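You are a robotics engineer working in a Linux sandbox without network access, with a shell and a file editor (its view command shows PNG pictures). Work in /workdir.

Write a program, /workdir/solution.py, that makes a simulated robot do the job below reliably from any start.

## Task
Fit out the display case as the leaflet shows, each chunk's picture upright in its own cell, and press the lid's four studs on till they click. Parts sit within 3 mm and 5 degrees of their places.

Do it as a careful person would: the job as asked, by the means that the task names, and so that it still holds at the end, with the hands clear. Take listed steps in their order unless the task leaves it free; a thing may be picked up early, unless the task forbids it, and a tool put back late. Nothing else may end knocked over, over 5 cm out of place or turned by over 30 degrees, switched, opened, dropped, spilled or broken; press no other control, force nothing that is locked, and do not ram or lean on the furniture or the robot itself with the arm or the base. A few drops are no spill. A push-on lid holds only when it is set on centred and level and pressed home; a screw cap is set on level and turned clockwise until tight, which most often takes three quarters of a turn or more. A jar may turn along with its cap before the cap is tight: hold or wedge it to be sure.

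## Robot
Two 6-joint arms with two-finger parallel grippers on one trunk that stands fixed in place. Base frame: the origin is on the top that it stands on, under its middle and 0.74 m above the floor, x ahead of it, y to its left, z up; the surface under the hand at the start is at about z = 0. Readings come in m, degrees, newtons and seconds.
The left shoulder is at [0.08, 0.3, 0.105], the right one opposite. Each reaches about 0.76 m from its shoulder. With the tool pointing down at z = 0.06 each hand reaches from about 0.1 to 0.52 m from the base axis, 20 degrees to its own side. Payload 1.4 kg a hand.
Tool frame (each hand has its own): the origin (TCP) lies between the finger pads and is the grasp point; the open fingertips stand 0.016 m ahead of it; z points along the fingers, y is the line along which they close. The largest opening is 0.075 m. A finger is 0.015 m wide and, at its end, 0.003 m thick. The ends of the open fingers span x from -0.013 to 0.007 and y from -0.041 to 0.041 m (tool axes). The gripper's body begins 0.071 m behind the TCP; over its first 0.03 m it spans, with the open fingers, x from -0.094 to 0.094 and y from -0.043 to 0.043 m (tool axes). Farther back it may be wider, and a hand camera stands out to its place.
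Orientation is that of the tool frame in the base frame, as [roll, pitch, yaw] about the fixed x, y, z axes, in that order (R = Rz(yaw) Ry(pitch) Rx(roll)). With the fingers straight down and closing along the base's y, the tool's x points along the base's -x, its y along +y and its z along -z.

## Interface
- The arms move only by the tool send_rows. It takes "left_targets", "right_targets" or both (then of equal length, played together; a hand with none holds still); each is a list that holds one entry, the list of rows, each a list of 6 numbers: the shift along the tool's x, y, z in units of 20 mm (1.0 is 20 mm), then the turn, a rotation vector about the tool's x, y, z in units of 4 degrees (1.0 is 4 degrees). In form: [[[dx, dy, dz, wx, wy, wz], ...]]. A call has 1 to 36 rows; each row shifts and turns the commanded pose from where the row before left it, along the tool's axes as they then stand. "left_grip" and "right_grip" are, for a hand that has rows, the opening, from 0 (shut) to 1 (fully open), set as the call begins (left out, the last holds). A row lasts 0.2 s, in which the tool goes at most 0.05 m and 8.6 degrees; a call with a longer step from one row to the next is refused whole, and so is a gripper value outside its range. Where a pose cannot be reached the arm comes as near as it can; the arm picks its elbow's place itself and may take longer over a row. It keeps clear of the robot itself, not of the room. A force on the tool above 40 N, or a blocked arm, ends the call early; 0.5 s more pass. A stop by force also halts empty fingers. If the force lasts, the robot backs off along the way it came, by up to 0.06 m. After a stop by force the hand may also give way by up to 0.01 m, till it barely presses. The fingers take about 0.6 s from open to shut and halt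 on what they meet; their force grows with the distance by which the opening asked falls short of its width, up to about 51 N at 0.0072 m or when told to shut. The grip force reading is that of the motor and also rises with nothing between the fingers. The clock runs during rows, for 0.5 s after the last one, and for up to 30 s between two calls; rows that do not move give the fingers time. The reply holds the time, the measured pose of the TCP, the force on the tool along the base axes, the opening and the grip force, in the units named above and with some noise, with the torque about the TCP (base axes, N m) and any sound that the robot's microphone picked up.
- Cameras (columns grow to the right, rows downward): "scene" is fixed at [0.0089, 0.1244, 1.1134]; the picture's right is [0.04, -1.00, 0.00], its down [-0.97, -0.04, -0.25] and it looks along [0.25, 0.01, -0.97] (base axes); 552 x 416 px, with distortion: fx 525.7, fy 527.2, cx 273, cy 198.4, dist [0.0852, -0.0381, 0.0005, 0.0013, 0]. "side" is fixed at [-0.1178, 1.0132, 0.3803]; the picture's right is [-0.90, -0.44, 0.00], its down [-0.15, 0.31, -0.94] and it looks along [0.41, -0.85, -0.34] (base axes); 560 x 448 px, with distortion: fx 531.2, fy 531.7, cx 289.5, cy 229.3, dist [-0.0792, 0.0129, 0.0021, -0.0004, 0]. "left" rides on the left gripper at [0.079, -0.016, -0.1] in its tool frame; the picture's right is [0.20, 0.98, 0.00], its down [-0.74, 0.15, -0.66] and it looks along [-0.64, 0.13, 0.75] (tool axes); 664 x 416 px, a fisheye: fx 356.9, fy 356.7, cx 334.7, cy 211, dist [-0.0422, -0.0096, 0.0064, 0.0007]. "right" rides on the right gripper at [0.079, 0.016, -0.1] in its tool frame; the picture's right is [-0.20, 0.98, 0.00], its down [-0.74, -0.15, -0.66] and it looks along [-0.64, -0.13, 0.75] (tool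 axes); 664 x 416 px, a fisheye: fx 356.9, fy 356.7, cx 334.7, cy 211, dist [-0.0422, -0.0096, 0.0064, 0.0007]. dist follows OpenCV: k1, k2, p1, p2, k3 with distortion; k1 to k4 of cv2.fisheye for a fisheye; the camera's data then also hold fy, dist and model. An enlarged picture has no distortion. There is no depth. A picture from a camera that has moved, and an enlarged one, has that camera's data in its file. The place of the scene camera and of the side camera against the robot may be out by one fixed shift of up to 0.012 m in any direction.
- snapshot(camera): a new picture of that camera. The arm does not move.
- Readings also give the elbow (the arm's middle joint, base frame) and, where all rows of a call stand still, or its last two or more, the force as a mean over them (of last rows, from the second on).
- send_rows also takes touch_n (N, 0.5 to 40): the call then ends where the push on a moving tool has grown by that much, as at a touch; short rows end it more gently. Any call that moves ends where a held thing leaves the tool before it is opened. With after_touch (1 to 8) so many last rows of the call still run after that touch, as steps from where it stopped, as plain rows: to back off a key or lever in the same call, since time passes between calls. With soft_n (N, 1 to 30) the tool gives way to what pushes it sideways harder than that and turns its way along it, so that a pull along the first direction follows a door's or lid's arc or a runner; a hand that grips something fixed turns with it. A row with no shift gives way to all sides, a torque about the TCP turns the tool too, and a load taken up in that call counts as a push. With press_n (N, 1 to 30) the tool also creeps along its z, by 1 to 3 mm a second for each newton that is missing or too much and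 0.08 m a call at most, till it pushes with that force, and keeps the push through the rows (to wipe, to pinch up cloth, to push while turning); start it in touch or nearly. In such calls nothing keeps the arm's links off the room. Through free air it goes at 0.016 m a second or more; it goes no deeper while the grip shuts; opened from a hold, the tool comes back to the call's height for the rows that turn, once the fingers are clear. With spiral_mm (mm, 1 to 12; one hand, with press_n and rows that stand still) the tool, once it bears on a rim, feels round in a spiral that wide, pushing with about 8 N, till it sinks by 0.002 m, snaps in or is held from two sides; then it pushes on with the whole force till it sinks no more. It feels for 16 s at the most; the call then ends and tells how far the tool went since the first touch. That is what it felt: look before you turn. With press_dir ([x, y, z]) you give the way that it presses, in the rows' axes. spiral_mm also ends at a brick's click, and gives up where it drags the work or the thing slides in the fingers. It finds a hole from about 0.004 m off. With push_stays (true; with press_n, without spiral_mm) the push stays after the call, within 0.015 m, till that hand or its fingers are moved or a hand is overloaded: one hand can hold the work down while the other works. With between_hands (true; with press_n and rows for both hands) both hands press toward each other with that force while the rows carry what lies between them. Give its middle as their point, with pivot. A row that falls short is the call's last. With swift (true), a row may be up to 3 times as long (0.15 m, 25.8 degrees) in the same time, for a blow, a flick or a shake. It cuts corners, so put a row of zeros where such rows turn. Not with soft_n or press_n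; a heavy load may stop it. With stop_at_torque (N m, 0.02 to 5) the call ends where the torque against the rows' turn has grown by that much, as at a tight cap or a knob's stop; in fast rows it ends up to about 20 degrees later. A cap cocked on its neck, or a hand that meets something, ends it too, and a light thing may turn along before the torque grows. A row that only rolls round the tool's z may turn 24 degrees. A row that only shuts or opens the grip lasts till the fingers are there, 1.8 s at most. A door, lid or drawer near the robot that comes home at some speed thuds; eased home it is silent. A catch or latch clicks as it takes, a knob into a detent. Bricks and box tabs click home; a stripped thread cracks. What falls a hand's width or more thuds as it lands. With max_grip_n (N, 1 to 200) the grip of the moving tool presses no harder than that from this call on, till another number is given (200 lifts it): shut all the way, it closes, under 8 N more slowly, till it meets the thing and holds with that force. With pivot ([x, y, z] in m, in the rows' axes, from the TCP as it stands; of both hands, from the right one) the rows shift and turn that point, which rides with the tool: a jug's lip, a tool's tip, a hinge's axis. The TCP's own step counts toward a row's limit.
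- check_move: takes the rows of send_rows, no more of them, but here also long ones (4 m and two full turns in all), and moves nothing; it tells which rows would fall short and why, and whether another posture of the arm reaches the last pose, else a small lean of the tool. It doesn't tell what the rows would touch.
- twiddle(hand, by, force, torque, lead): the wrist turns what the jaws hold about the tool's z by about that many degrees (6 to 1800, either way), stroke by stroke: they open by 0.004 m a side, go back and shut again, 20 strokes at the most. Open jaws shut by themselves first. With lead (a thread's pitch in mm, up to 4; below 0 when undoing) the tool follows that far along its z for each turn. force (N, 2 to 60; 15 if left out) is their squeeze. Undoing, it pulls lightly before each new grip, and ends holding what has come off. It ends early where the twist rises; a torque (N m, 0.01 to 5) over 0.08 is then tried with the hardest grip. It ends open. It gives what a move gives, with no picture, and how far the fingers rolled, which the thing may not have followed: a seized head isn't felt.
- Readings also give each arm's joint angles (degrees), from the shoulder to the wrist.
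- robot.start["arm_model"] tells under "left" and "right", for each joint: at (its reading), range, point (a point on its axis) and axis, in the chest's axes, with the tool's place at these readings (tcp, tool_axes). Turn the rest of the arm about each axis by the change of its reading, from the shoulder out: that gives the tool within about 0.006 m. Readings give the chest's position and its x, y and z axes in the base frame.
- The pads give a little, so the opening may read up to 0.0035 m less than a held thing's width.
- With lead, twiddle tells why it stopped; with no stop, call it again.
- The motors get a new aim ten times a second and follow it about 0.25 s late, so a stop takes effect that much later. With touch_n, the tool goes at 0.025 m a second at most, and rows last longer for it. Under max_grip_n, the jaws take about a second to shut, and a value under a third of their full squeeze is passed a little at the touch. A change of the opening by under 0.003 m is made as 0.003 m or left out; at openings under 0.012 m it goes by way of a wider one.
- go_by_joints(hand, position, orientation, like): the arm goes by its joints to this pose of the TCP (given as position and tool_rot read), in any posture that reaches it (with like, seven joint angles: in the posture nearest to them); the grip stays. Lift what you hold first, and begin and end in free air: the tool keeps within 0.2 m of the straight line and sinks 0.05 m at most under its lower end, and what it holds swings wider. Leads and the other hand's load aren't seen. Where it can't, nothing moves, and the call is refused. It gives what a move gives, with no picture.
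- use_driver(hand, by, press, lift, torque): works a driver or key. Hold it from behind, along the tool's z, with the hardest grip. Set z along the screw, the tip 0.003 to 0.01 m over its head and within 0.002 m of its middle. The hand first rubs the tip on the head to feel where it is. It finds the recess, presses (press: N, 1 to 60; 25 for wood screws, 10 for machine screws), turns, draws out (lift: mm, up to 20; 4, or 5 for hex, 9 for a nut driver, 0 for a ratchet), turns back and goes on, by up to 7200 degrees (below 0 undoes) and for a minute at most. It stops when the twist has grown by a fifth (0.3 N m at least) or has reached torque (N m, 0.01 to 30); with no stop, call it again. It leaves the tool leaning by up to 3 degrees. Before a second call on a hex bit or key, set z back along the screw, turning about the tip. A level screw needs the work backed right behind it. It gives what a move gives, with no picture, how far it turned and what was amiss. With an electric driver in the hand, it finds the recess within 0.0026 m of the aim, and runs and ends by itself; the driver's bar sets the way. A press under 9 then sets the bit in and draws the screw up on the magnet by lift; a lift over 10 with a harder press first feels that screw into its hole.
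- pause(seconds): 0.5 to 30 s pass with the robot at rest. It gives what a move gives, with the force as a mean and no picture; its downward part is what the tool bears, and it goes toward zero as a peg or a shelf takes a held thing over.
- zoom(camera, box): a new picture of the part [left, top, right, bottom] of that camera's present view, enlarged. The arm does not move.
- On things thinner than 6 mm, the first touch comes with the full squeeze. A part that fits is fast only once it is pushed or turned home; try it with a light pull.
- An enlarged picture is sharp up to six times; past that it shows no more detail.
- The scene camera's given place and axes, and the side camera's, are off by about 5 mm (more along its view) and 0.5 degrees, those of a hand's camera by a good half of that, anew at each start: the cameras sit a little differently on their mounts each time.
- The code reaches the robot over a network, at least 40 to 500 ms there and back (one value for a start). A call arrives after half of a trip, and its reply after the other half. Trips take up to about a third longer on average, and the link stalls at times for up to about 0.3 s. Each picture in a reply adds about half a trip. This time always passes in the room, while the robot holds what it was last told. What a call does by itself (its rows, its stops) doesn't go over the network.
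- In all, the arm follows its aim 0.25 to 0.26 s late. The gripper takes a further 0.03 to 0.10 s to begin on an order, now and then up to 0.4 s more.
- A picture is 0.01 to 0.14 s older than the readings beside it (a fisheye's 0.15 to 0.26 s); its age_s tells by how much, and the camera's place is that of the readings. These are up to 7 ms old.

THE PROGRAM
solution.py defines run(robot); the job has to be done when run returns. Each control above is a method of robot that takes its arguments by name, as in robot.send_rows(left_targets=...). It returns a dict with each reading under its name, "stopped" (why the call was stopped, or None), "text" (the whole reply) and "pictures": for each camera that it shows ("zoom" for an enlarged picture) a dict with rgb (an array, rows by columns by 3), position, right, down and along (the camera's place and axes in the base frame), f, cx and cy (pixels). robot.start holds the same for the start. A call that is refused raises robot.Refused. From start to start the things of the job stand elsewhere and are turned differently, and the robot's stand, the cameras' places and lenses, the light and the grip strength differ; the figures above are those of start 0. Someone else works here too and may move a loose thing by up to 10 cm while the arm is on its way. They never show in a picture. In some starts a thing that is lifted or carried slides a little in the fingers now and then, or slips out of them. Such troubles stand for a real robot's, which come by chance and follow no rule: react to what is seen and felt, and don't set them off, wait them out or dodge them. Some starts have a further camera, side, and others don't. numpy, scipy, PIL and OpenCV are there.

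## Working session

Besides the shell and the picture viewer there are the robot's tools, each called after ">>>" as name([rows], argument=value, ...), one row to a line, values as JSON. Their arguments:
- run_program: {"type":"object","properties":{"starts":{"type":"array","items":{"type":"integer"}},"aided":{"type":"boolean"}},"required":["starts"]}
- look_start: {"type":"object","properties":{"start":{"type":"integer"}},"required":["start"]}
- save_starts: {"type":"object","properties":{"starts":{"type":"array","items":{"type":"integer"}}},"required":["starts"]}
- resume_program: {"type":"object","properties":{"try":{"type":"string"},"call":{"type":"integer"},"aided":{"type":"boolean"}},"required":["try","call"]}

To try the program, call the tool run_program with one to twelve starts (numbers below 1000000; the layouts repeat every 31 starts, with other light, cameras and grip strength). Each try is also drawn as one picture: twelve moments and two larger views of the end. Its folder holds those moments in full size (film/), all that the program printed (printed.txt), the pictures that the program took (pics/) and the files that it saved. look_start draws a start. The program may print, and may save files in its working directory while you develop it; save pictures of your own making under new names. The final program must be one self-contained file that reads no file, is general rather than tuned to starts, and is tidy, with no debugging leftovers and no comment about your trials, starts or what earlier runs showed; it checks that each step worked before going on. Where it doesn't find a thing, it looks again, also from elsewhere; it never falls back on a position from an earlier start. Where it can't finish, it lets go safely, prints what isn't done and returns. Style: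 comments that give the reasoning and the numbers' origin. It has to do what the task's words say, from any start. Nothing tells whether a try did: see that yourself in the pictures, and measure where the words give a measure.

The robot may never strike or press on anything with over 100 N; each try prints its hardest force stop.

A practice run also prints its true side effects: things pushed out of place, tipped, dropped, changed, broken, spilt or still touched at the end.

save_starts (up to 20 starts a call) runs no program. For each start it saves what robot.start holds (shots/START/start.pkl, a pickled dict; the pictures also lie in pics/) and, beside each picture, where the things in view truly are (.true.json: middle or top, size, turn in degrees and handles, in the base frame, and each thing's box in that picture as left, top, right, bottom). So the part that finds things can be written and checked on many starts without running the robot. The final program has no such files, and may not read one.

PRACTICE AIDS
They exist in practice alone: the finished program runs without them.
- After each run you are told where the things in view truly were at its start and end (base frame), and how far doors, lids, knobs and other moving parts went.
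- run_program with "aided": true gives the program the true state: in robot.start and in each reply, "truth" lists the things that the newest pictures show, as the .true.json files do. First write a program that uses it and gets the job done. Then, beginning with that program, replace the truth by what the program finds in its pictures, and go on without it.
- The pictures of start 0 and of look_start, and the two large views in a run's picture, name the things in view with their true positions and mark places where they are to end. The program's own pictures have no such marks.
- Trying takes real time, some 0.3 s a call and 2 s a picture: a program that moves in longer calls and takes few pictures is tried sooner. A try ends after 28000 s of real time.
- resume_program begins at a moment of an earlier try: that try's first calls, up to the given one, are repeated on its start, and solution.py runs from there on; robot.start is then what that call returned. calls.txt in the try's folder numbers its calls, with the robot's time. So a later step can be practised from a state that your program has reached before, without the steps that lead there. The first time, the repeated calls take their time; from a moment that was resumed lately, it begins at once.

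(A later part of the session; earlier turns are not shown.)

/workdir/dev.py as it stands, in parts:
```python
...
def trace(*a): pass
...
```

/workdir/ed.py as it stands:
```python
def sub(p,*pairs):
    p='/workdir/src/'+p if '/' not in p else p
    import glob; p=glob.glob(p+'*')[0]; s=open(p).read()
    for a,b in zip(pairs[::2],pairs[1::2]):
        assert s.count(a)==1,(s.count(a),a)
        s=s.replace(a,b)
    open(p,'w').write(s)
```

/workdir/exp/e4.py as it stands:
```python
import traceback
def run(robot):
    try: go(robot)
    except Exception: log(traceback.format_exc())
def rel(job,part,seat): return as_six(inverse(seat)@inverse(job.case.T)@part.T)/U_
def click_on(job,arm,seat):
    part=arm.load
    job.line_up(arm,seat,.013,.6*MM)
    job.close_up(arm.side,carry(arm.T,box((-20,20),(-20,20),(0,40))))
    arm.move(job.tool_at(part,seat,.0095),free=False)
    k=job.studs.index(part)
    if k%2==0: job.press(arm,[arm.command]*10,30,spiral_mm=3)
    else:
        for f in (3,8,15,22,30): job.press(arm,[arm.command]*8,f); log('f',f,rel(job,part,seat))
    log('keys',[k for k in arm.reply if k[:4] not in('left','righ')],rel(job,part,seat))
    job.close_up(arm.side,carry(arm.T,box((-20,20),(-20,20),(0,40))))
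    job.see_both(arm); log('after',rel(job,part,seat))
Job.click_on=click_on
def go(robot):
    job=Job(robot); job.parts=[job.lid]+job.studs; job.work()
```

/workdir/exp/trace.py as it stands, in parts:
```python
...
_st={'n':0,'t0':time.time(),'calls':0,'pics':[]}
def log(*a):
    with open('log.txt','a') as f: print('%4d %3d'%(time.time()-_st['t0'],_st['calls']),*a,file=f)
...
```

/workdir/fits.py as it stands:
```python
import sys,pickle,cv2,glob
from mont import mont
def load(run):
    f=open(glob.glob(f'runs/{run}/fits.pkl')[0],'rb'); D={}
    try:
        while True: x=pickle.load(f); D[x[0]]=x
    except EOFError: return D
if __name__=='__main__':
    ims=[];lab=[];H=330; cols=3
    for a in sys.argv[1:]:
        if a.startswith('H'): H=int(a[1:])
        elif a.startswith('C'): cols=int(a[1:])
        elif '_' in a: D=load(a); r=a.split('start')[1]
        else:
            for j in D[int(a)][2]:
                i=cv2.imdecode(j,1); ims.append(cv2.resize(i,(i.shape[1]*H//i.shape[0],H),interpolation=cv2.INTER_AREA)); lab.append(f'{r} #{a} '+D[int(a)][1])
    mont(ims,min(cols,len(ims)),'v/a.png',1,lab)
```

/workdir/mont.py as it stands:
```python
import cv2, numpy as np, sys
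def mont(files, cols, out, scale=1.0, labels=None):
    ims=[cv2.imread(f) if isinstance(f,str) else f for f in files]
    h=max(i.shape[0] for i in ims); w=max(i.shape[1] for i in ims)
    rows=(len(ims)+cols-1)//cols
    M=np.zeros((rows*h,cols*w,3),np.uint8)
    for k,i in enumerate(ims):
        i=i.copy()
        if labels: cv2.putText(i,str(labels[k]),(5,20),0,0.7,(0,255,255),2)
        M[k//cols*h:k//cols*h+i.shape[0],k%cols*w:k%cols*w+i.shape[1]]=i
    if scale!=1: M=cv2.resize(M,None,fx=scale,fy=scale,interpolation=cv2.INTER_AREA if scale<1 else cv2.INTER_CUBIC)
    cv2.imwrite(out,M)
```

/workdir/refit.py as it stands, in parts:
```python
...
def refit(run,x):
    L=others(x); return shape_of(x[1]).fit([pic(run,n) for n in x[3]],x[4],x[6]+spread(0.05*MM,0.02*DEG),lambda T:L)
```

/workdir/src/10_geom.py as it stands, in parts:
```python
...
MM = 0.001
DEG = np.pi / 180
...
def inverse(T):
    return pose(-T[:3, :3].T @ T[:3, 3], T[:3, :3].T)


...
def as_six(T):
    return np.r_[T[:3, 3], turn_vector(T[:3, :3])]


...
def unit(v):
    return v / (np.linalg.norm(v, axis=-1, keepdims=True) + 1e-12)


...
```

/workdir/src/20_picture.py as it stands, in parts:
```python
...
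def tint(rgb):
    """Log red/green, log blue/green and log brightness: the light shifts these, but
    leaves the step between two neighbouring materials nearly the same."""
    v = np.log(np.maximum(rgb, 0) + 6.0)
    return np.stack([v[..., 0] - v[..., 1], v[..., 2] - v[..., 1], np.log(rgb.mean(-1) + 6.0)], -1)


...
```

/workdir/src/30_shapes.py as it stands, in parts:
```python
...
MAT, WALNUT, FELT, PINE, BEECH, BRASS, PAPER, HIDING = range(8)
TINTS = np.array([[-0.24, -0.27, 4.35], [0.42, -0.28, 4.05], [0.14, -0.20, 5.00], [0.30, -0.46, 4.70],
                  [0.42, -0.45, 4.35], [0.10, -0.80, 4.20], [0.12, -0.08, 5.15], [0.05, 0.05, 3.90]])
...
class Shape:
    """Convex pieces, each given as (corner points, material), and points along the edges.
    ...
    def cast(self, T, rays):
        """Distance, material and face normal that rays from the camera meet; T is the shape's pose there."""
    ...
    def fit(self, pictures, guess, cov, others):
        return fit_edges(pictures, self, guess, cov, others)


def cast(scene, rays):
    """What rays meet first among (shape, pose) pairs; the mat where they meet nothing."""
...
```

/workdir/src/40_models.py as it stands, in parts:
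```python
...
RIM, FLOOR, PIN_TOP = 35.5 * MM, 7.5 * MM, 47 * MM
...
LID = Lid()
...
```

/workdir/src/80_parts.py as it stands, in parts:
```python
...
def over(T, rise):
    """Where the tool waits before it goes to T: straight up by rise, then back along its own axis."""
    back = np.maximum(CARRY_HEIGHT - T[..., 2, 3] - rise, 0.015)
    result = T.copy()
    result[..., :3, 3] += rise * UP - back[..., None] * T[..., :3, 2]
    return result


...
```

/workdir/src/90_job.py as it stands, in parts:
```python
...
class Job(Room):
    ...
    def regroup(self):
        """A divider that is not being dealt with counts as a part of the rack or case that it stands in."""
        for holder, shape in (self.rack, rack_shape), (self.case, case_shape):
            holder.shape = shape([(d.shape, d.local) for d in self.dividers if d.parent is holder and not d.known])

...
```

View /workdir/v/a.png

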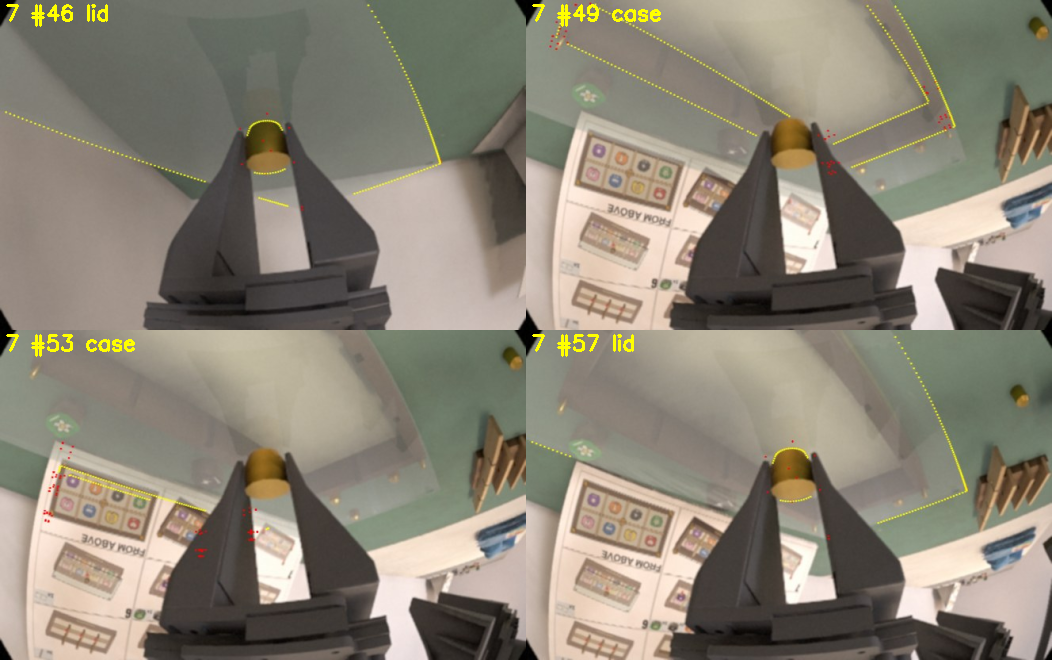

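```bash
cd /workdir && cat src/40_models.py src/45_find.py
```

```text
# ---------------------------------------------------------------- the things of the job
# Sizes are measured from enlarged pictures. Each thing's origin lies under its middle.
# The case's x runs along its length, and its nameplate faces -y.

RIM, FLOOR, PIN_TOP = 35.5 * MM, 7.5 * MM, 47 * MM
PINS = rectangle(139.5 * MM, 65.5 * MM, RIM)
CELL_PITCH, ROW_PITCH = 68 * MM, 62 * MM
DIVIDER_HEIGHT, CHUNK_HEIGHT, LID_THICKNESS = 28 * MM, 19 * MM, 3 * MM
RACK_SEATS = [pose((0, -32 * MM * k, 4.5 * MM)) for k in range(4)]      # the long divider's first


def box(x, y, z):
    """Corners of a block given in millimetres."""
    return block(x, y, z) * MM


def circle(radius, z, n=24):
    angles = np.arange(n) * 2 * np.pi / n
    return np.c_[radius * np.cos(angles), radius * np.sin(angles), np.full(n, z)]


def with_dividers(pieces, edges, dividers):
    """One shape of these pieces and edges and of the dividers, as (shape, seat) pairs, that stand in them."""
    return Shape(pieces + [(carry(seat, shape.corners), PINE) for shape, seat in dividers],
                 edges + [np.c_[carry(seat, shape.edges[:, :3]), shape.edges[:, 3:] @ seat[:3, :3].T] for shape, seat in dividers])


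def case_shape(dividers):
    pieces = [(box((-146, 146), (59 * s, 72 * s), (0, 35.5)), WALNUT) for s in (-1, 1)]
    pieces += [(box((133 * s, 146 * s), (-72, 72), (0, 35.5)), WALNUT) for s in (-1, 1)]
    pieces += [(box((-133, 133), (-59, 59), (0, 7.5)), FELT)]
    pieces += [(box((-2.5, 2.5), (-2.5, 2.5), (0, 11.5)) + pin, HIDING) for pin in PINS]
    outlines = [(0.146, 0.072, RIM), (0.146, 0.072, 0), (0.1331, 0.0591, RIM), (0.1331, 0.0591, FLOOR)]
    return with_dividers(pieces, [loop(rectangle(*sizes)) for sizes in outlines], dividers)


def divider_shape(half_length):
    foot = rectangle(half_length * MM, 3 * MM, 0)
    top = foot + UP * DIVIDER_HEIGHT
    edges = [line(a, b, 2 * MM) for a, b in zip(foot, top)]
    for corners in foot, top:
        edges += [line(corners[k - 1], corners[k], 3 * MM if k % 2 else 1.2 * MM) for k in range(4)]
    return Shape([(np.vstack([foot, top]), PINE)], edges)


def rack_shape(dividers):
    foot = rectangle(0.055, 0.062, 0) - [0, 0.048, 0]
    top = foot + UP * 0.012
    return with_dividers([(np.vstack([foot, top]), BEECH)], [loop(foot), loop(top)], dividers)


class Turned(Shape):
    """A brass part that is round about its z, from (radius, height) pairs in millimetres."""

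    def __init__(self, profile):
        super().__init__([(np.vstack([circle(r * MM, z * MM) for r, z in profile]), BRASS)], berth=3 * MM)

    def outline(self, picture, T, others):
        uv = picture.project(carry(T, self.corners))
        around = cv2.convexHull(uv.astype(np.float32), returnPoints=False).ravel()
        edges = loop(self.corners[around], 1.5 * MM)
        X, at, normal = edge_pixels(picture, T, edges)
        normal *= np.sign(((at - uv.mean(0)) * normal).sum(1, keepdims=True))
        distance, behind, _ = cast(others, picture.rays(at + 1.5 * normal))
        keep = picture.inside(at) & (distance > np.linalg.norm(X, axis=1) - 3 * MM) & (behind != HIDING)
        return edges[keep, :3], normal[keep], ((TINTS[behind] - TINTS[BRASS]) * contrast(others, X))[keep]


class Lid(Shape):
    """The clear sheet with its knob. The sheet hides nothing; it makes what lies behind it paler and bluer."""

    HAZE = np.array([0.06, 0.15, 0.10])

    def __init__(self):
        self.knob = Turned([(8, 3), (10.8, 11), (10.8, 23)])
        super().__init__([(box((-149, 149), (-75, 75), (0, 3)), MAT), (box((-9, 9), (-9, 9), (3, 23)), BRASS)],
                         [loop(rectangle(0.149, 0.075, LID_THICKNESS))])

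    def cast(self, T, rays):
        return self.knob.cast(T, rays)

    def outline(self, picture, T, others):
        edges, outward = self.edges.copy(), np.cross(self.edges[:, 3:], UP)
        edges[((inverse(T)[:3, 3] - edges[:, :3]) * outward).sum(1) > 0, 2] = 0     # near sides end at their foot
        X, uv, normal = edge_pixels(picture, T, edges)
        out = picture.project(carry(T, edges[:, :3] + MM * outward)) - uv
        normal *= -np.sign((out * normal).sum(1, keepdims=True))
        distance, behind, _ = cast([(self, T)] + list(others), unit(X))
        keep = picture.inside(uv) & (distance > np.linalg.norm(X, axis=1)) & (behind == MAT)
        for side in -4, 4:
            keep &= cast(others, picture.rays(uv + side * normal))[1] == MAT
        sheet = edges[keep, :3], normal[keep], np.tile(self.HAZE, (keep.sum(), 1))
        return tuple(map(np.vstack, zip(sheet, self.knob.outline(picture, T, others))))


def ring(n, radii):
    angles, r = np.arange(n) * 2 * np.pi / n, np.resize(radii, n)
    return np.c_[r * np.sin(angles), 1.8 + r * np.cos(angles)]


def mirrored(half):
    return np.vstack([half, np.array(half)[::-1] * [-1, 1]])


# Each chunk's paint and the outline of its symbol (mm; +y is up in its picture), in the
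# leaflet's order: back row from left to right, then front row, as seen from the nameplate.
CHUNKS = {
    "red": ((185, 45, 35), mirrored([(0, 6.2), (1.3, 9.1), (5, 10.3), (8.4, 8.8), (9.9, 5.4), (8.3, 1.6),
                                     (1.7, -4.4), (0, -7)])),
    "yellow": ((205, 160, 28), ring(22, [9.4, 6])),
    "blue": ((40, 72, 140), mirrored([(0, 8.1), (2.5, 1.2), (3.9, 1.2), (6.3, 8.7), (8.4, 2.2), (9.7, 0.4),
                                      (9.6, -4.5)])),
    "pink": ((225, 125, 145), ring(32, [8.6])),
    "green": ((42, 103, 42), ring(50, [9.7, 9.4, 8.8, 7.7, 6.4, 5, 6.4, 7.7, 8.8, 9.4])),
    "black": ((52, 43, 42), [(3.9, 11), (-6.5, 0.4), (-0.6, 0.2), (-3.5, -7.5), (6.8, 3.8), (1.1, 4)]),
    "orange": ((190, 90, 22), mirrored([(0, 11.4), (8, 2.4), (3.2, 2.6), (3.5, -7.3)])),
    "purple": ((100, 45, 118), ring(10, [9.7, 4.4])),
}


class Chunk(Shape):
    """A lump of stone. Its outline is irregular, so it is known by the picture on its flat top."""

    HALF, FINE = 15, 10         # the drawing reaches 15 mm each way, with 10 pixels to the millimetre

    def __init__(self, colour):
        super().__init__([(np.vstack([circle(MM, z, 12) * [18, 16, 1] for z in (0, CHUNK_HEIGHT)]), HIDING)],
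                         berth=3 * MM)
        self.colour, (paint, symbol) = colour, CHUNKS[colour]
        white, dark, n = (210, 185, 165), (42, 34, 30), 2 * self.HALF * self.FINE
        image = np.full((n, n, 3), paint, np.uint8)

        def draw(points, fill, pen):
            corners = [np.int32((np.array(points) * self.FINE + n / 2 - 0.5) * 16)]
            cv2.fillPoly(image, corners, fill, cv2.LINE_AA, 4)
            if pen:
                cv2.polylines(image, corners, True, dark, pen, cv2.LINE_AA, 4)

        draw(symbol, white, 8)
        if colour in ("yellow", "green"):
            draw(ring(24, 3.2), CHUNKS["orange" if colour == "yellow" else "yellow"][0], 8)
        if colour == "pink":
            for end in ring(8, 8.6)[[0, 3, 4, 5]]:
                draw([end, (0, 1.8)], dark, 11)
        draw(rectangle(7, 0.7, 0)[:, :2] - [0, 10.6], dark if colour in ("yellow", "pink", "orange") else white, 0)
        self.image = image.astype(np.float32)

    def drawing(self, xy, blur):
        """The picture's log colours at points of the top, as a camera sees them that blurs by so much."""
        image = np.log(cv2.GaussianBlur(self.image, (0, 0), blur / MM * self.FINE) + 10)
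        at = ((xy[..., :2] / MM + self.HALF) * self.FINE - 0.5).astype(np.float32)
        return cv2.remap(image, at.reshape(len(at), -1, 2), None, cv2.INTER_LINEAR,
                         borderMode=cv2.BORDER_REPLICATE).reshape(xy.shape[:-1] + (3,))

    def blur_in(self, picture, T):
        return 0.35 * MM + 0.9 * length(T[:3, 3]) / picture.focal[0]

    def search(self, picture, T, reach, turns):
        """The pose in the plane of T, within reach of it and at one of these turns, that matches best."""
        pitch, half = 0.7 * MM, 17
        view = level_grid(half + int(reach / pitch) + 1, pitch, CHUNK_HEIGHT)
        seen = unshaded(np.log(picture.sample(picture.project(carry(T, view))) + 10))
        drawn = self.drawing(level_grid(half, pitch, 0) @ about(2, turns)[:, None], self.blur_in(picture, T))
        scores = np.array([cv2.matchTemplate(seen, unshaded(one), cv2.TM_CCOEFF_NORMED) for one in drawn])
        k, row, column = np.unravel_index(scores.argmax(), scores.shape)
        return T @ standing(*view[row + half, column + half, :2], turns[k]), scores.max()

    def fit(self, pictures, guess, cov, others):
        """Gauss-Newton on the colours of the top, allowing for the light's colour and for soft shadows."""
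        picture, prior = pictures[-1], np.linalg.inv(cov)
        X = level_grid(26, 0.5 * MM, CHUNK_HEIGHT).reshape(-1, 3)
        X = X[np.hypot(X[:, 0], X[:, 1]) < 13.5 * MM]
        sd = np.sqrt(np.diag(cov))
        steps = min(int(3 * sd[5] / (6 * DEG)) + 1, 30)
        T, _ = self.search(picture, guess, min(3 * length(sd[:3]), 0.05), np.arange(-steps, steps + 1) * 6 * DEG)
        there = carry(T, X)
        shows = picture.inside(picture.project(there))
        shows &= cast(others(T), unit(there))[0] > np.linalg.norm(there, axis=1)
        pixels = len(np.unique(picture.project(there[shows]).round(), axis=0))
        if shows.mean() < 0.45 or pixels < 150:     # with less, too many things look alike
            return Fit(guess, cov)
        X = X[shows]
        drawn = self.drawing(X, self.blur_in(picture, T))
        shade = np.linalg.qr(np.array([X[:, 0] ** i * X[:, 1] ** j for i in range(4) for j in range(4 - i)]).T)[0]
        colours, image = np.linalg.qr(np.c_[shade, drawn])[0], np.log(picture.rgb + 10)
        for _ in range(10):
            seen = picture.sample(picture.project(carry(T, X)), image)
            slope = np.stack([picture.sample(picture.project(carry(T, X + e)), image) -
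                              picture.sample(picture.project(carry(T, X - e)), image) for e in 0.2 * MM * np.eye(3)], 2)
            J = np.concatenate([slope, np.cross(X[:, None], slope)], 2).reshape(len(X), 18) / (0.4 * MM)
            J = (J - colours @ (colours.T @ J)).reshape(-1, 6)
            miss = (seen - colours @ (colours.T @ seen)).ravel()
            # Chips in the paint count little; about 60 neighbouring values share one error.
            Jw = J / (60 * (miss.var() + 0.3 * miss ** 2) + 1e-6)[:, None]
            information = Jw.T @ J
            T = T @ nudge(-np.linalg.solve(information + prior, Jw.T @ miss + prior @ as_six(inverse(guess) @ T)))
        alike = np.dot(*(unit((v - shade @ (shade.T @ v)).ravel()) for v in (seen, drawn)))
        return Fit(T, np.linalg.inv(information + prior), information,
                   (information + prior) @ as_six(inverse(guess) @ T), max(alike, 0) ** 2, len(X))


def unshaded(image):
    return image - cv2.GaussianBlur(image.mean(2), (0, 0), 4, borderType=cv2.BORDER_REPLICATE)[..., None]


def level_grid(half, pitch, z):
    steps = np.arange(-half, half + 1) * pitch
    return np.stack(np.broadcast_arrays(steps[None], steps[:, None], z), -1)


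LID = Lid()
LONG_DIVIDER, SHORT_DIVIDER = divider_shape(137.5), divider_shape(63.5)
STUD = Turned([(8, 0), (8, 13), (5, 16)])
# The leaflet is a tent 0.42 m wide whose 0.3 m face leans back at 59 degrees; origin mid-foot, facing -x.
LEAFLET = Shape([(np.array([[x, y, z] for y in (-0.21, 0.21) for x, z in ((0, 0), (0.155, 0.257), (0.2, 0))]), PAPER)],
                [line((0, -0.21, 0), (0, 0.21, 0))] + [line((0, y, 0), (0.062, y, 0.103)) for y in (-0.21, 0.21)],
                berth=6 * MM)


# ---------------------------------------------------------------- finding things anywhere in a picture

TABLE = np.array([[-0.08, -0.85], [0.8, 0.9]])      # corners of all that the arms could reach


def mosaic(whole, tiles, scale=2.6):
    """One sharp picture from enlarged parts of a camera's view, each exposed like the whole view."""
    result = copy.copy(whole)
    result.model, result.width, result.height = None, int(whole.width * scale), int(whole.height * scale)
    result.focal, result.centre = whole.focal * scale * 0.96, (whole.centre + 0.5) * scale - 0.5
    pixels = np.stack(np.meshgrid(np.arange(result.width), np.arange(result.height)), -1)
    uv = whole.project(result.rays(pixels))
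    result.rgb = whole.sample(uv) * whole.inside(uv, 0)[..., None]
    for tile in tiles:
        corners = result.project(tile.rays([[2, 2], [tile.width - 2, tile.height - 2]]))
        (left, top), (right, bottom) = np.maximum(corners, 0).astype(int)
        part = slice(top, bottom), slice(left, right)
        sharp = tile.sample(tile.project(result.rays(pixels[part])))
        result.rgb[part] = sharp * np.median((result.rgb[part] + 1) / (sharp + 1), (0, 1))
    return result


def from_above(picture, z, pitch, area=TABLE):
    """A grid of points at height z, their tints with the picture's colour cast taken out, and which show."""
    x, y = (np.arange(low, high, pitch) for low, high in area.T)
    points = np.stack(np.broadcast_arrays(x[:, None], y[None], z), -1)
    uv = picture.pixel(points)
    some = tint(picture.rgb[::8, ::8]).reshape(-1, 3)
    greenest = some[np.argsort(np.abs(some[:, :2] - TINTS[MAT, :2] + 0.1).sum(1))[:len(some) // 4]]
    tints, shows = tint(picture.sample(uv)) - np.median(greenest, 0), picture.inside(uv)
    # The light also changes from place to place; the mat round about tells how.
    weight = likeness(tints, 0, (0.07, 0.1, 0.6)) * shows
    sums = cv2.blur(np.dstack([tints * weight[..., None], weight]), (int(0.15 / pitch),) * 2)
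    return points, tints - sums[..., :3] / (sums[..., 3:] + 0.03) + TINTS[MAT], shows


def likeness(tints, to, leeway):
    return np.exp(-0.5 * (((tints - to) / leeway) ** 2).sum(-1))


def mat_like(tints):
    return np.clip((-0.04 - tints[..., 0]) / 0.1, 0, 1) * (np.abs(tints[..., 1] - TINTS[MAT, 1]) < 0.3)


def not_mat(tints):
    return 1 - likeness(tints, TINTS[MAT], (0.11, 0.17, 0.9))


def wood_like(tints):
    return np.clip((tints[..., 0] - 0.08) / 0.15, 0, 1) * np.clip((-0.1 - tints[..., 1]) / 0.12, 0, 1)


def brass_like(tints):
    return np.clip((-0.38 - tints[..., 1]) / 0.25, 0, 1) * (np.abs(tints[..., 0] - 0.15) < 0.35)


def pale(tints):
    return np.clip((tints[..., 2] - 4.5) / 0.3, 0, 1) * np.clip((tints[..., 0] + 0.18) / 0.06, 0, 1)


def within(x, y, half_x, half_y):
    return (np.abs(x) < half_x) & (np.abs(y) < half_y)


def between(r, inner, outer):
    return (r >= inner) & (r < outer)


# A stencil lists what a thing looks like from above: (a test of the tint, a region in mm, its weight).

def case_stencil(x, y):
    rim = within(x, y, 146, 72) & ~within(x, y, 133, 59)
    return [(wood_like, rim, 0.5), (not_mat, rim, 0.6), (pale, rim, -0.5), (pale, within(x, y, 125, 50), 0.3),
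            (not_mat, within(x, y, 165, 90) & ~within(x, y, 150, 76), -0.5)]


def rack_stencil(x, y):
    tops = within(x, y, 137, 3.5) | (within(x, (y + 16) % 32 - 16, 63, 3.5) & between(y, -112, 0))
    around = within(x, y + 48, 165, 90) & ~within(x, y, 142, 10) & ~within(x, y + 48, 70, 66)
    return [(wood_like, tops, 0.7), (wood_like, within(x, y + 48, 52, 58), 0.3), (wood_like, around, -0.7)]


def leaflet_stencil(x, y):
    beside = within(x, np.abs(y) - 230, 10, 14)
    return [(pale, within(x - 8, y, 6, 208), 1.0), (pale, within(x + 12, y, 10, 215), -1.0), (pale, beside, -0.7),
            (mat_like, within(x + 12, y, 10, 215), 0.3), (mat_like, within(x - 45, y, 35, 120), -1.0)]


def brass_stencil(x, y):
    r = np.hypot(x, y)
    around = between(r, 16, 22)
    return [(brass_like, r < 9, 0.6), (not_mat, r < 7, 0.4), (brass_like, around, -0.5), (not_mat, around, -0.4)]


def chunk_stencil(x, y):
    r = np.hypot(x, y)
    return [(not_mat, r < 15, 1.0), (mat_like, r < 6, -0.3), (not_mat, between(r, 22, 27), -0.8)]


def sweep(picture, stencil, z, half, pitch, yaws=(0.0,), area=TABLE):
    """Slide and turn a stencil (reaching half metres each way) over the view from above.
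    Gives the poses where it fits at all, the best first."""
    points, tints, shows = from_above(picture, z, pitch, area)
    flat = level_grid(int(half / pitch), pitch / MM, 0).transpose(1, 0, 2)
    layers, best, best_yaw = {}, np.full(shows.shape, -9.0, np.float32), np.zeros(shows.shape)
    for yaw in yaws:
        x, y, _ = np.moveaxis(flat @ about(2, yaw), -1, 0)
        score = 0
        for test, region, weight in stencil(x, y):
            if test not in layers:
                layers[test] = (test(tints) * shows).astype(np.float32)
            score = score + cv2.filter2D(layers[test], -1, region * weight / region.sum(), borderType=cv2.BORDER_CONSTANT)
        best_yaw[score > best] = yaw
        best = np.maximum(best, score)
    apart_by = np.ones((2 * int(min(half / 2, 0.03) / pitch) + 1,) * 2, np.uint8)
    peaks = (best == cv2.dilate(best, apart_by)) & (best > 0.2)
    return [standing(*points[peaks][k, :2], best_yaw[peaks][k]) for k in np.argsort(-best[peaks])[:80]]


@functools.lru_cache(2)
def chunks_in(picture, *area):
    """For each lump of the right size, the best first: how well which chunk's picture matches, where and at what turn."""
    chunks, found = [Chunk(colour) for colour in CHUNKS], []
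    for lump in sweep(picture, chunk_stencil, CHUNK_HEIGHT / 2, 0.027, 3 * MM, area=np.reshape(area, (2, 2)))[:40]:
        matches = [chunk.search(picture, inverse(picture.T) @ lump, 0.013, np.arange(0, 360, 12) * DEG) for chunk in chunks]
        k = np.argmax([score for _, score in matches])
        T, score = matches[k]
        if score > 0.65:
            found.append((score, chunks[k].colour, picture.project(carry(T, CHUNK_HEIGHT * UP)), yaw_of(picture.T @ T)))
    return sorted(found, key=lambda one: -one[0])


def lid_yaw(picture, knob):
    """The turn about the knob at which the sheet's outline shows the most haze, and how much that is."""
    points, tints, shows = from_above(picture, LID_THICKNESS, 1.5 * MM, knob[:2] + np.array([[-0.19], [0.19]]))
    plain = shows & (likeness(tints, TINTS[MAT] + Lid.HAZE, (0.14, 0.3, 0.7)) > 0.4)
    haze = np.where(plain, tints @ [0.7, 1.0, 0.3], np.nan)
    yaws = np.arange(180) * DEG
    outward = np.cross(LID.edges[:, 3:], UP)

    def along_outline(beyond):
        at = (LID.edges[:, :3] + beyond * outward) @ about(2, -yaws) + knob - points[0, 0]
        return haze[tuple(np.moveaxis(np.rint(at[..., :2] / (1.5 * MM)).astype(int), -1, 0))]

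    steps = np.mean([along_outline(-d * MM) - along_outline(d * MM) for d in (4, 6, 8)], 0)
    score = np.nansum(np.clip(steps, -0.06, 0.06), 1) / (np.isfinite(steps).sum(1) + 60) / 0.06
    return yaws[score.argmax()], score.max()


def mat_bounds(picture):
    """How far the mat is seen to reach: [[least x, least y], [most x, most y]]."""
    points, tints, shows = from_above(picture, 0, 4 * MM)
    mat = shows & (mat_like(tints) > 0.5) & (tints[..., 1] < -0.1) & (tints[..., 2] > 3)
    seen = points[cv2.morphologyEx(np.uint8(mat), cv2.MORPH_OPEN, np.ones((9, 9))) > 0][:, :2]
    return np.array([np.percentile(seen, 0.3, 0), np.percentile(seen, 99.7, 0)])
```

```bash
cd /workdir && cat f3.py fake.py refit.py dev.py ed.py | head -190
```

```text
from f1 import *
import dev,os
class R: pass
FL=[]
def tr(kind,*a):
    if kind=='fit': FL.append('%s %.2f'%(a[0].name[:3],a[4].share))
    elif kind=='nameplate': FL.append('NP %.2f'%a[2])
def mkjob(s):
    dev.trace=tr
    f=sorted(glob.glob(f'runs/*_start{s}/over.pkl')); r=R()
    if f:
        d=pickle.load(open(f[-1],'rb')); m=Picture.__new__(Picture); m.__dict__=d['mos']; m.rgb=m.rgb.astype('float32')
    else:
        d=pickle.load(open(f'runs/010_start{s}/log.pkl','rb')); m=load(s); m.camera='scene'; m.shows_arms=False
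    r.start=d['start']; job=Job(r)
    for a,q in zip(job.arms,d['q']): a.q=q
    job.mat=mat_bounds(m); job.m=m
    miss=[t.name for t in job.things if t not in job.dividers and not job.find(t,m)]; job.read_nameplate(m)
    return job,miss
def one(s):
    t0=time.time(); FL.clear(); job,miss=mkjob(s); T=truth(s%31) if s<31 else job.robot.start['truth']
    E=np.array([(t.T[:2,3]-x['centre'][:2])/MM for t in job.chunks+[job.case,job.lid] if t.known for x in T if x['name'].split()[0 if 'chunk' in t.name else -1]==t.name.split()[0]])
    return f'{s} {time.time()-t0:.0f}s miss {miss} err {E.mean(0).round()} +-{np.abs(E-E.mean(0)).max():.0f} '+' '.join(f for f in FL if float(f.split()[1])<2)
if __name__=='__main__':
    from multiprocessing import Pool
    cv2.setNumThreads(1)
    for l in Pool(2).imap(one,map(int,sys.argv[1:])): print(l)
# offline dry run: perfect robot, perception stubbed
from f2 import *
class Fake:
    def __init__(s,job):
        s.job=job; s.T={a.side:tool_pose(a.side,a.q) for a in job.arms}; s.gap={a.side:.075 for a in job.arms}; s.rows=0; s.calls=0
    def reply(s):
        r={'stopped':None,'text':''}
        for side,T in s.T.items():
            R=T[:3,:3]; r[side+'_position']=T[:3,3]; r[side+'_tool_rot']=np.degrees([np.arctan2(R[2,1],R[2,2]),-np.arcsin(R[2,0]),np.arctan2(R[1,0],R[0,0])]); r[side+'_finger_gap']=s.gap[side]; r[side+'_contact_force']=[0,0,0]
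        return r
    def send_rows(s,**k):
        for side in s.T:
            if side+'_targets' in k:
                for row in k[side+'_targets'][0]:
                    v=np.array(row)*Arm.ROW; assert length(v[:3])<.05 and length(v[3:])<8.6*DEG,v
                    s.T[side]=s.T[side]@nudge(v); s.rows+=1
                if side+'_grip' in k:
                    g=k[side+'_grip']*.075
                    if g==0:
                        p=min(s.job.parts,key=lambda p:length(p.T[:3,3]-s.T[side][:3,3])+(not p.known)); g=np.mean(p.width)
                    s.gap[side]=g
        s.calls+=1
        return s.reply()
def fakejob(job):
    fk=Fake(job); job.robot=fk
    for a in job.arms: a.robot=fk; a.take(fk.reply()); a.command=a.reading
    job.picture=lambda *a,**k:None; job.close_up=job.picture; job.measure=lambda *a,**k:True
    return fk
if __name__=='__main__':
  for s in map(int,sys.argv[1:]):
    job,miss=mkjob(s); fk=fakejob(job); print('start',s,miss)
    dev.trace=lambda k,*a: print('  ',*a) if k=='plan' else None
    for part in job.parts:
        if part in job.dividers: part.known=True; job.restock_rack()
        if not part.known: continue
        t0=time.time()
        try:
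            arm=job.fetch(part); seat=job.bring(arm); arm.move(job.tool_at(part,seat)); job.let_go(arm,seat)
        except Setback as e:
            print('  SETBACK',e); part.reset(job.case,part.seat,np.eye(6)*1e-8)
            for a in job.arms: a.load=None
        print('     %.1fs rows %d'%(time.time()-t0,fk.rows))
from dev import *
from fits import load
def pic(run,n):
    f=sorted(f for f in glob.glob(f'runs/{run}/pics/*.png') if '/000_' not in f)[n]; d=json.load(open(f[:-4]+'.json')); d['rgb']=cv2.imread(f)[...,::-1]; return Picture(d)
def shape_of(name): return Chunk(name.split()[0]) if 'chunk' in name else {'case':case_shape([]),'lid':LID,'long':LONG_DIVIDER,'short':SHORT_DIVIDER,'stud':STUD,'leaflet':LEAFLET}.get(name.split()[0])
def others(x):
    L=[]
    for d,T in x[7]: s=Shape.__new__(Shape); s.__dict__=d or {}; L.append((s if d else LID,T))
    return L
def refit(run,x):
    L=others(x); return shape_of(x[1]).fit([pic(run,n) for n in x[3]],x[4],x[6]+spread(0.05*MM,0.02*DEG),lambda T:L)
import glob,pickle,sys,json,time
import numpy as np
np.set_printoptions(precision=4, suppress=True, linewidth=200)
def trace(*a): pass
for _f in sorted(glob.glob('/workdir/src/*.py')): exec(compile(open(_f).read(),_f,'exec'))
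from mont import mont
U=U_=np.r_[[MM]*3,[DEG]*3]
def draw(pic,shape,T,others=(),z=2,im=None,col=None):
    if im is None: im=cv2.resize((255*(pic.rgb[...,::-1]/255)**0.75).astype('uint8'),None,fx=z,fy=z,interpolation=cv2.INTER_CUBIC)
    if isinstance(shape,Chunk): X=np.vstack([circle(.0135,.019,40),line((-.007,-.0106,.019),(.007,-.0106,.019),MM)[:,:3]]); st=np.ones((len(X),1))
    else: X,n,st=shape.outline(pic,T,others)
    for uv,s in zip(pic.project(carry(T,X)),st):
        cv2.circle(im,tuple(np.int32(((uv+.5)*z-.5)*16)),12,col or ((0,255,255) if s.any() else (255,255,0)),-1,cv2.LINE_AA,4)
    return im
def sub(p,*pairs):
    p='/workdir/src/'+p if '/' not in p else p
    import glob; p=glob.glob(p+'*')[0]; s=open(p).read()
    for a,b in zip(pairs[::2],pairs[1::2]):
        assert s.count(a)==1,(s.count(a),a)
        s=s.replace(a,b)
    open(p,'w').write(s)
```

```bash
cd /workdir && ls runs/017_start7/pics | tail -12; python - <<'E'
import cv2,glob
f=sorted(glob.glob('/workdir/runs/017_start7/pics/*right.png'))[-4]
im=cv2.imread(f); print(f)
cv2.imwrite('/workdir/v/a.png',cv2.resize(im,None,fx=2,fy=2,interpolation=cv2.INTER_CUBIC))
E
```

```text
050_right.json
050_right.png
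052_right.json
052_right.png
059_right.json
059_right.png
061_right.json
061_right.png
066_right.json
066_right.png
071_right.json
071_right.png
/workdir/runs/017_start7/pics/059_right.png
```

View /workdir/v/a.png

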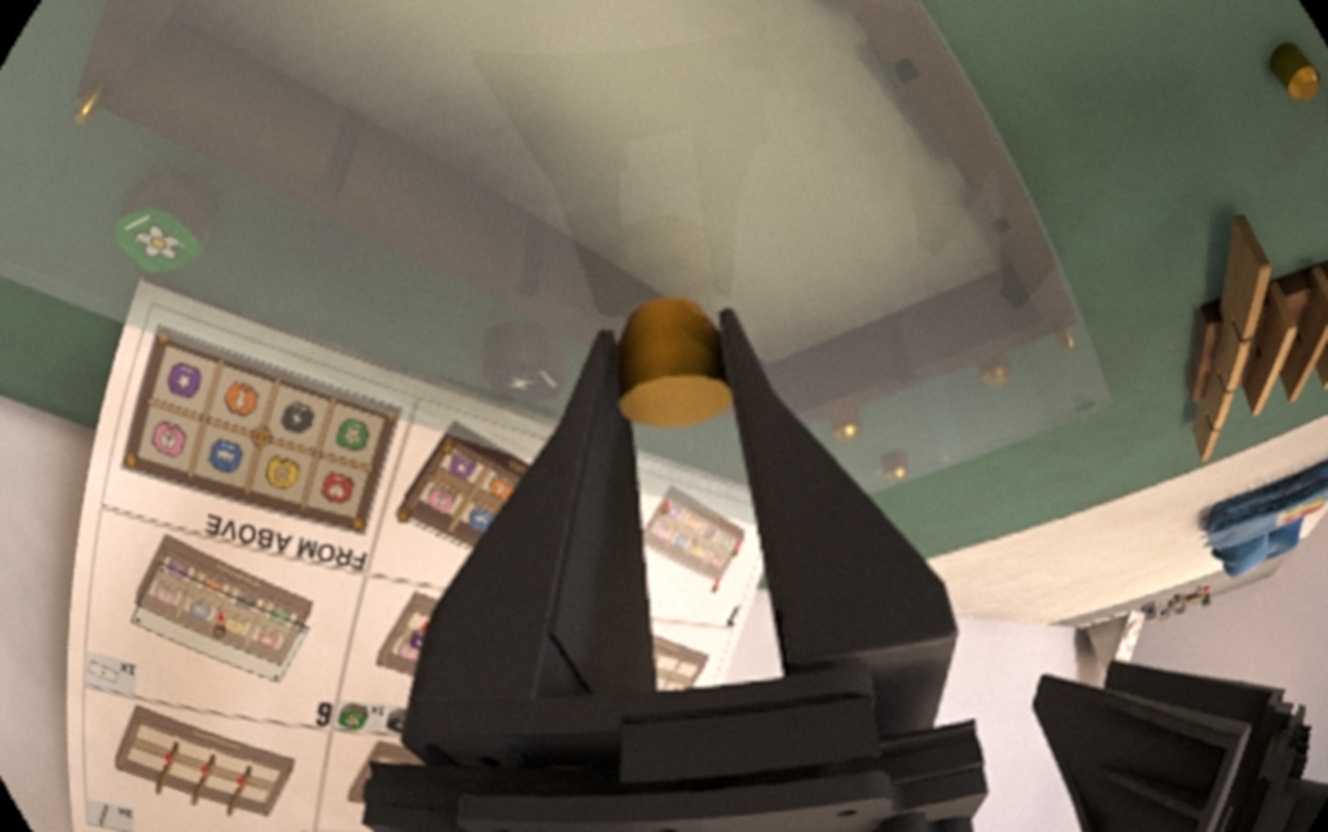

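```bash
cd /workdir && export OMP_NUM_THREADS=1 && python - <<'E'
from ed import sub
sub('30','''[0.12, -0.08, 5.15], [0.05, 0.05, 3.90]])
''','''[0.12, -0.08, 5.15], [0.05, 0.05, 3.90]])
# The same behind the lid's sheet, which lets half the light through and adds a grey of its own.
HAZY = tint(0.5 * np.exp(np.insert(TINTS[:, :2], 1, 0, 1) + TINTS @ [[-1 / 3], [-1 / 3], [1]]) + [60, 60, 64])
''',
'''        clear = contrast(others, X)
        keep &= (one != two) | (crease & (one != MAT) & (clear[:, 0] == 1))
        return edges[keep, :3], normal[keep], ((TINTS[two] - TINTS[one]) * clear)[keep]
''','''        hazy = behind_sheet(others, X)
        keep &= (one != two) | (crease & (one != MAT) & ~hazy)
        return edges[keep, :3], normal[keep], tint_step(one, two, hazy)[keep]
''',
'''def contrast(scene, X):
    """The share of their contrast (n x 1) that these points keep: a third, if the lid's sheet is before them."""
    share = np.ones((len(X), 1))
    for shape, T in scene:
        if shape is LID:
            share[Shape.cast(LID, T, unit(X))[0] < np.linalg.norm(X, axis=1) - MM] = 0.33
    return share
''','''def behind_sheet(scene, X):
    hazy = np.zeros(len(X), bool)
    for shape, T in scene:
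        if shape is LID:
            hazy = Shape.cast(LID, T, unit(X))[0] < np.linalg.norm(X, axis=1) - MM
    return hazy


def tint_step(one, two, hazy):
    return np.where(hazy[:, None], HAZY[two] - HAZY[one], TINTS[two] - TINTS[one])
''')
sub('40','''((TINTS[behind] - TINTS[BRASS]) * contrast(others, X))[keep]''','''tint_step(BRASS, behind, behind_sheet(others, X))[keep]''')
sub('70','''    vague = 1.2         # how far off the stencil's best place may be, in pitches
''','''    vague = 1.2         # how far off the stencil's best place may be, in pitches
    least = 20          # with fewer edge points, a find may be a stretch of some other thing
''','''    stencil, level, yaws = staticmethod(case_stencil), RIM, np.arange(0, 180, 4) * DEG
''','''    stencil, level, yaws, least = staticmethod(case_stencil), RIM, np.arange(0, 180, 4) * DEG, 150
''','''np.arange(0, 360, 5) * DEG, 0.5
''','''np.arange(0, 360, 5) * DEG, 0.5
    least = 60
''','(fit.count >= 20)','(fit.count >= thing.least)')
sub('/workdir/exp/trace','''        import traceback; log('SETBACK',a[0],'@',''','''        dump(a[1])
        import traceback; log('SETBACK#%d'%_st['dumps'],a[0],'@',''','''def tr(name)''','''def dump(job):
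    M=job.belief.members; idx=lambda m: None if m is None else -1 if m is job.belief else M.index(m)
    S=[{k:(idx(v) if k in('parent','load') else v) for k,v in m.__dict__.items() if k in('parent','load','local','error','q','gap','known','fitted','command','reading')} for m in M]
    _st['dumps']=_st.get('dumps',0)+1
    pickle.dump({'S':S,'cov':job.belief.cov,'mat':job.mat,'truth':_st.get('truth')},open('state%d.pkl'%_st['dumps'],'wb'))
def tr(name)''')
sub('90','trace("setback", reason)','trace("setback", reason, self)')
E
cat > st.py <<'E'
# restore(run, n) -> job at setback n
from dev import *
import dev
class R: Refused=KeyError
def restore(run,n):
    d=pickle.load(open(f'runs/{run}/state{n}.pkl','rb')); r=R(); r.start=pickle.load(open(f'runs/{run}/over.pkl','rb'))['start']
    job=Job(r); M=job.belief.members
    for m,s in zip(M,d['S']):
        for k,v in s.items(): setattr(m,k,(None if v is None else job.belief if v==-1 else M[v]) if k in('parent','load') else v)
    job.belief.cov,job.mat,job.truth=d['cov'],d['mat'],d['truth']; job.regroup(); job.front_known=True
    return job
E
python - <<'E'
from refit import *
for x in load('017_start7'):
    if x[0] in (49,50):
        f=refit('017_start7',x); print(x[0],f.share,f.count,as_six(inverse(x[4])@f.T)/U, np.sqrt(np.diag(f.cov))/U)
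print(HAZY)
E
```

```text
Traceback (most recent call last):
  File "<stdin>", line 3, in <module>
TypeError: 'int' object is not subscriptable
```

```bash
cd /workdir && export OMP_NUM_THREADS=1 && python - <<'E'
from refit import *
L=load('017_start7')
for n in (49,50):
    x=L[n]; f=refit('017_start7',x); print(x[0],f.share,f.count,as_six(inverse(x[4])@f.T)/U, np.sqrt(np.diag(f.cov))/U)
print(HAZY)
E
cat src/*.py exp/trace.py exp/e4.py > solution.py
```

```text
49 0.5626663830334031 165.42391661182052 [-4.9997 -1.3808  5.5765  0.2464  1.2036 -0.3277] [0.4415 0.2547 0.3063 0.2513 0.163  0.1799]
50 0.554509806314381 164.13490266905677 [-6.2952 -1.2454  5.8802  0.2872  0.7125 -1.3863] [0.4606 0.2512 0.2959 0.2353 0.1709 0.1905]
[[-0.0916 -0.0633  4.6669]
 [ 0.1424 -0.0292  4.5774]
 [ 0.0772 -0.0711  4.9576]
 [ 0.1515 -0.151   4.8279]
 [ 0.1775 -0.1018  4.6872]
 [ 0.0401 -0.1954  4.6365]
 [ 0.0693 -0.017   5.0359]
 [ 0.0135  0.0565  4.5222]]
```

>>> run_program(starts=[7,1], aided=true)

```text
start 7: the program ran to its end; ended at 118 s after 47 calls; force stops 0; side effects: case lid is still touched; picture: runs/018_start7/film.png
truly, at the start (base frame, m): display case middle [0.348, 0.169, 0.024], turned -94.0 degrees; long divider middle [0.221, 0.484, 0.019], turned -100.0 degrees; short divider middle [0.126, 0.5, 0.019], turned -100.0 degrees; short divider middle [0.158, 0.495, 0.019], turned -100.0 degrees; short divider middle [0.189, 0.489, 0.019], turned -100.0 degrees; red painted chunk middle [0.311, -0.186, 0.01], turned -4.0 degrees; yellow painted chunk middle [0.132, -0.041, 0.01], turned -69.0 degrees; blue painted chunk middle [0.206, -0.11, 0.01], turned 154.0 degrees; pink painted chunk middle [0.372, -0.208, 0.01], turned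 -61.0 degrees; green painted chunk middle [0.481, 0.054, 0.01], turned -34.0 degrees; black painted chunk middle [0.482, 0.216, 0.01], turned -120.0 degrees; orange painted chunk middle [0.364, -0.064, 0.01], turned 119.0 degrees; purple painted chunk middle [0.229, -0.036, 0.01], turned -69.0 degrees; clear lid middle [0.581, -0.163, 0.012], turned 65.0 degrees; press stud middle [0.44, 0.464, 0.008], turned 92.0 degrees; press stud middle [0.428, 0.381, 0.008], turned 123.0 degrees
truly, at the end (base frame, m): display case middle [0.348, 0.169, 0.024], turned -94.0 degrees; long divider middle [0.221, 0.484, 0.019], turned -100.0 degrees; short divider middle [0.126, 0.5, 0.019], turned -100.0 degrees; short divider middle [0.158, 0.495, 0.019], turned -100.0 degrees; short divider middle [0.189, 0.489, 0.019], turned -100.0 degrees; red painted chunk middle [0.311, -0.186, 0.01], turned -4.0 degrees; yellow painted chunk middle [0.132, -0.041, 0.01], turned -69.0 degrees; blue painted chunk middle [0.206, -0.11, 0.01], turned 154.0 degrees; pink painted chunk middle [0.372, -0.208, 0.01], turned -61.0 degrees; green painted chunk middle [0.481, 0.054, 0.01], turned -34.0 degrees; black painted chunk middle [0.482, 0.216, 0.01], turned -120.0 degrees; orange painted chunk middle [0.364, -0.064, 0.01], turned 119.0 degrees; purple painted chunk middle [0.229, -0.036, 0.01], turned -69.0 degrees; clear lid middle [0.363, 0.146, 0.06], turned 83.0 degrees; press stud middle [0.44, 0.464, 0.008], turned 92.0 degrees; press stud middle [0.428, 0.381, 0.008], turned 123.0 degrees

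start 1: the program ran to its end; ended at 385 s after 201 calls; force stops 1, the hardest at 60 N; side effects: case stud0 is still touched; picture: runs/018_start1/film.png
truly, at the start (base frame, m): display case middle [0.324, 0.163, 0.024], turned 95.0 degrees; long divider middle [0.276, 0.564, 0.019], turned -72.0 degrees; short divider middle [0.185, 0.535, 0.019], turned -72.0 degrees; short divider middle [0.215, 0.545, 0.019], turned -72.0 degrees; short divider middle [0.246, 0.555, 0.019], turned -72.0 degrees; red painted chunk middle [0.346, -0.095, 0.01], turned 104.0 degrees; yellow painted chunk middle [0.403, -0.307, 0.01], turned 31.0 degrees; blue painted chunk middle [0.127, -0.156, 0.01], turned -120.0 degrees; pink painted chunk middle [0.147, 0.204, 0.01], turned 130.0 degrees; green painted chunk middle [0.461, 0.051, 0.01], turned -102.0 degrees; black painted chunk middle [0.097, 0.061, 0.01], turned -80.0 degrees; orange painted chunk middle [0.376, -0.229, 0.01], turned 106.0 degrees; purple painted chunk middle [0.182, 0.075, 0.01], turned -81.0 degrees; clear lid middle [0.557, -0.104, 0.012], turned -175.0 degrees; press stud middle [0.46, 0.257, 0.008], turned 160.0 degrees; press stud middle [0.172, 0.362, 0.008], turned 110.0 degrees
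truly, at the end (base frame, m): display case middle [0.416, 0.054, 0.048], turned 37.0 degrees; long divider middle [0.276, 0.564, 0.019], turned -72.0 degrees; short divider middle [0.185, 0.535, 0.019], turned -72.0 degrees; short divider middle [0.215, 0.545, 0.019], turned -72.0 degrees; short divider middle [0.246, 0.555, 0.019], turned -72.0 degrees; red painted chunk middle [0.348, -0.096, 0.01], turned 104.0 degrees; yellow painted chunk middle [0.403, -0.307, 0.01], turned 31.0 degrees; blue painted chunk middle [0.127, -0.156, 0.01], turned -120.0 degrees; pink painted chunk middle [0.147, 0.204, 0.01], turned 130.0 degrees; green painted chunk middle [0.531, -0.025, 0.01], turned -139.0 degrees; black painted chunk middle [0.097, 0.061, 0.01], turned -80.0 degrees; orange painted chunk middle [0.376, -0.229, 0.01], turned 106.0 degrees; purple painted chunk middle [0.182, 0.075, 0.01], turned -81.0 degrees; clear lid middle [0.42, 0.053, 0.072], turned -143.0 degrees; press stud middle [0.272, 0.022, 0.095], turned 150.0 degrees; press stud middle [0.172, 0.362, 0.008], turned 110.0 degrees
```

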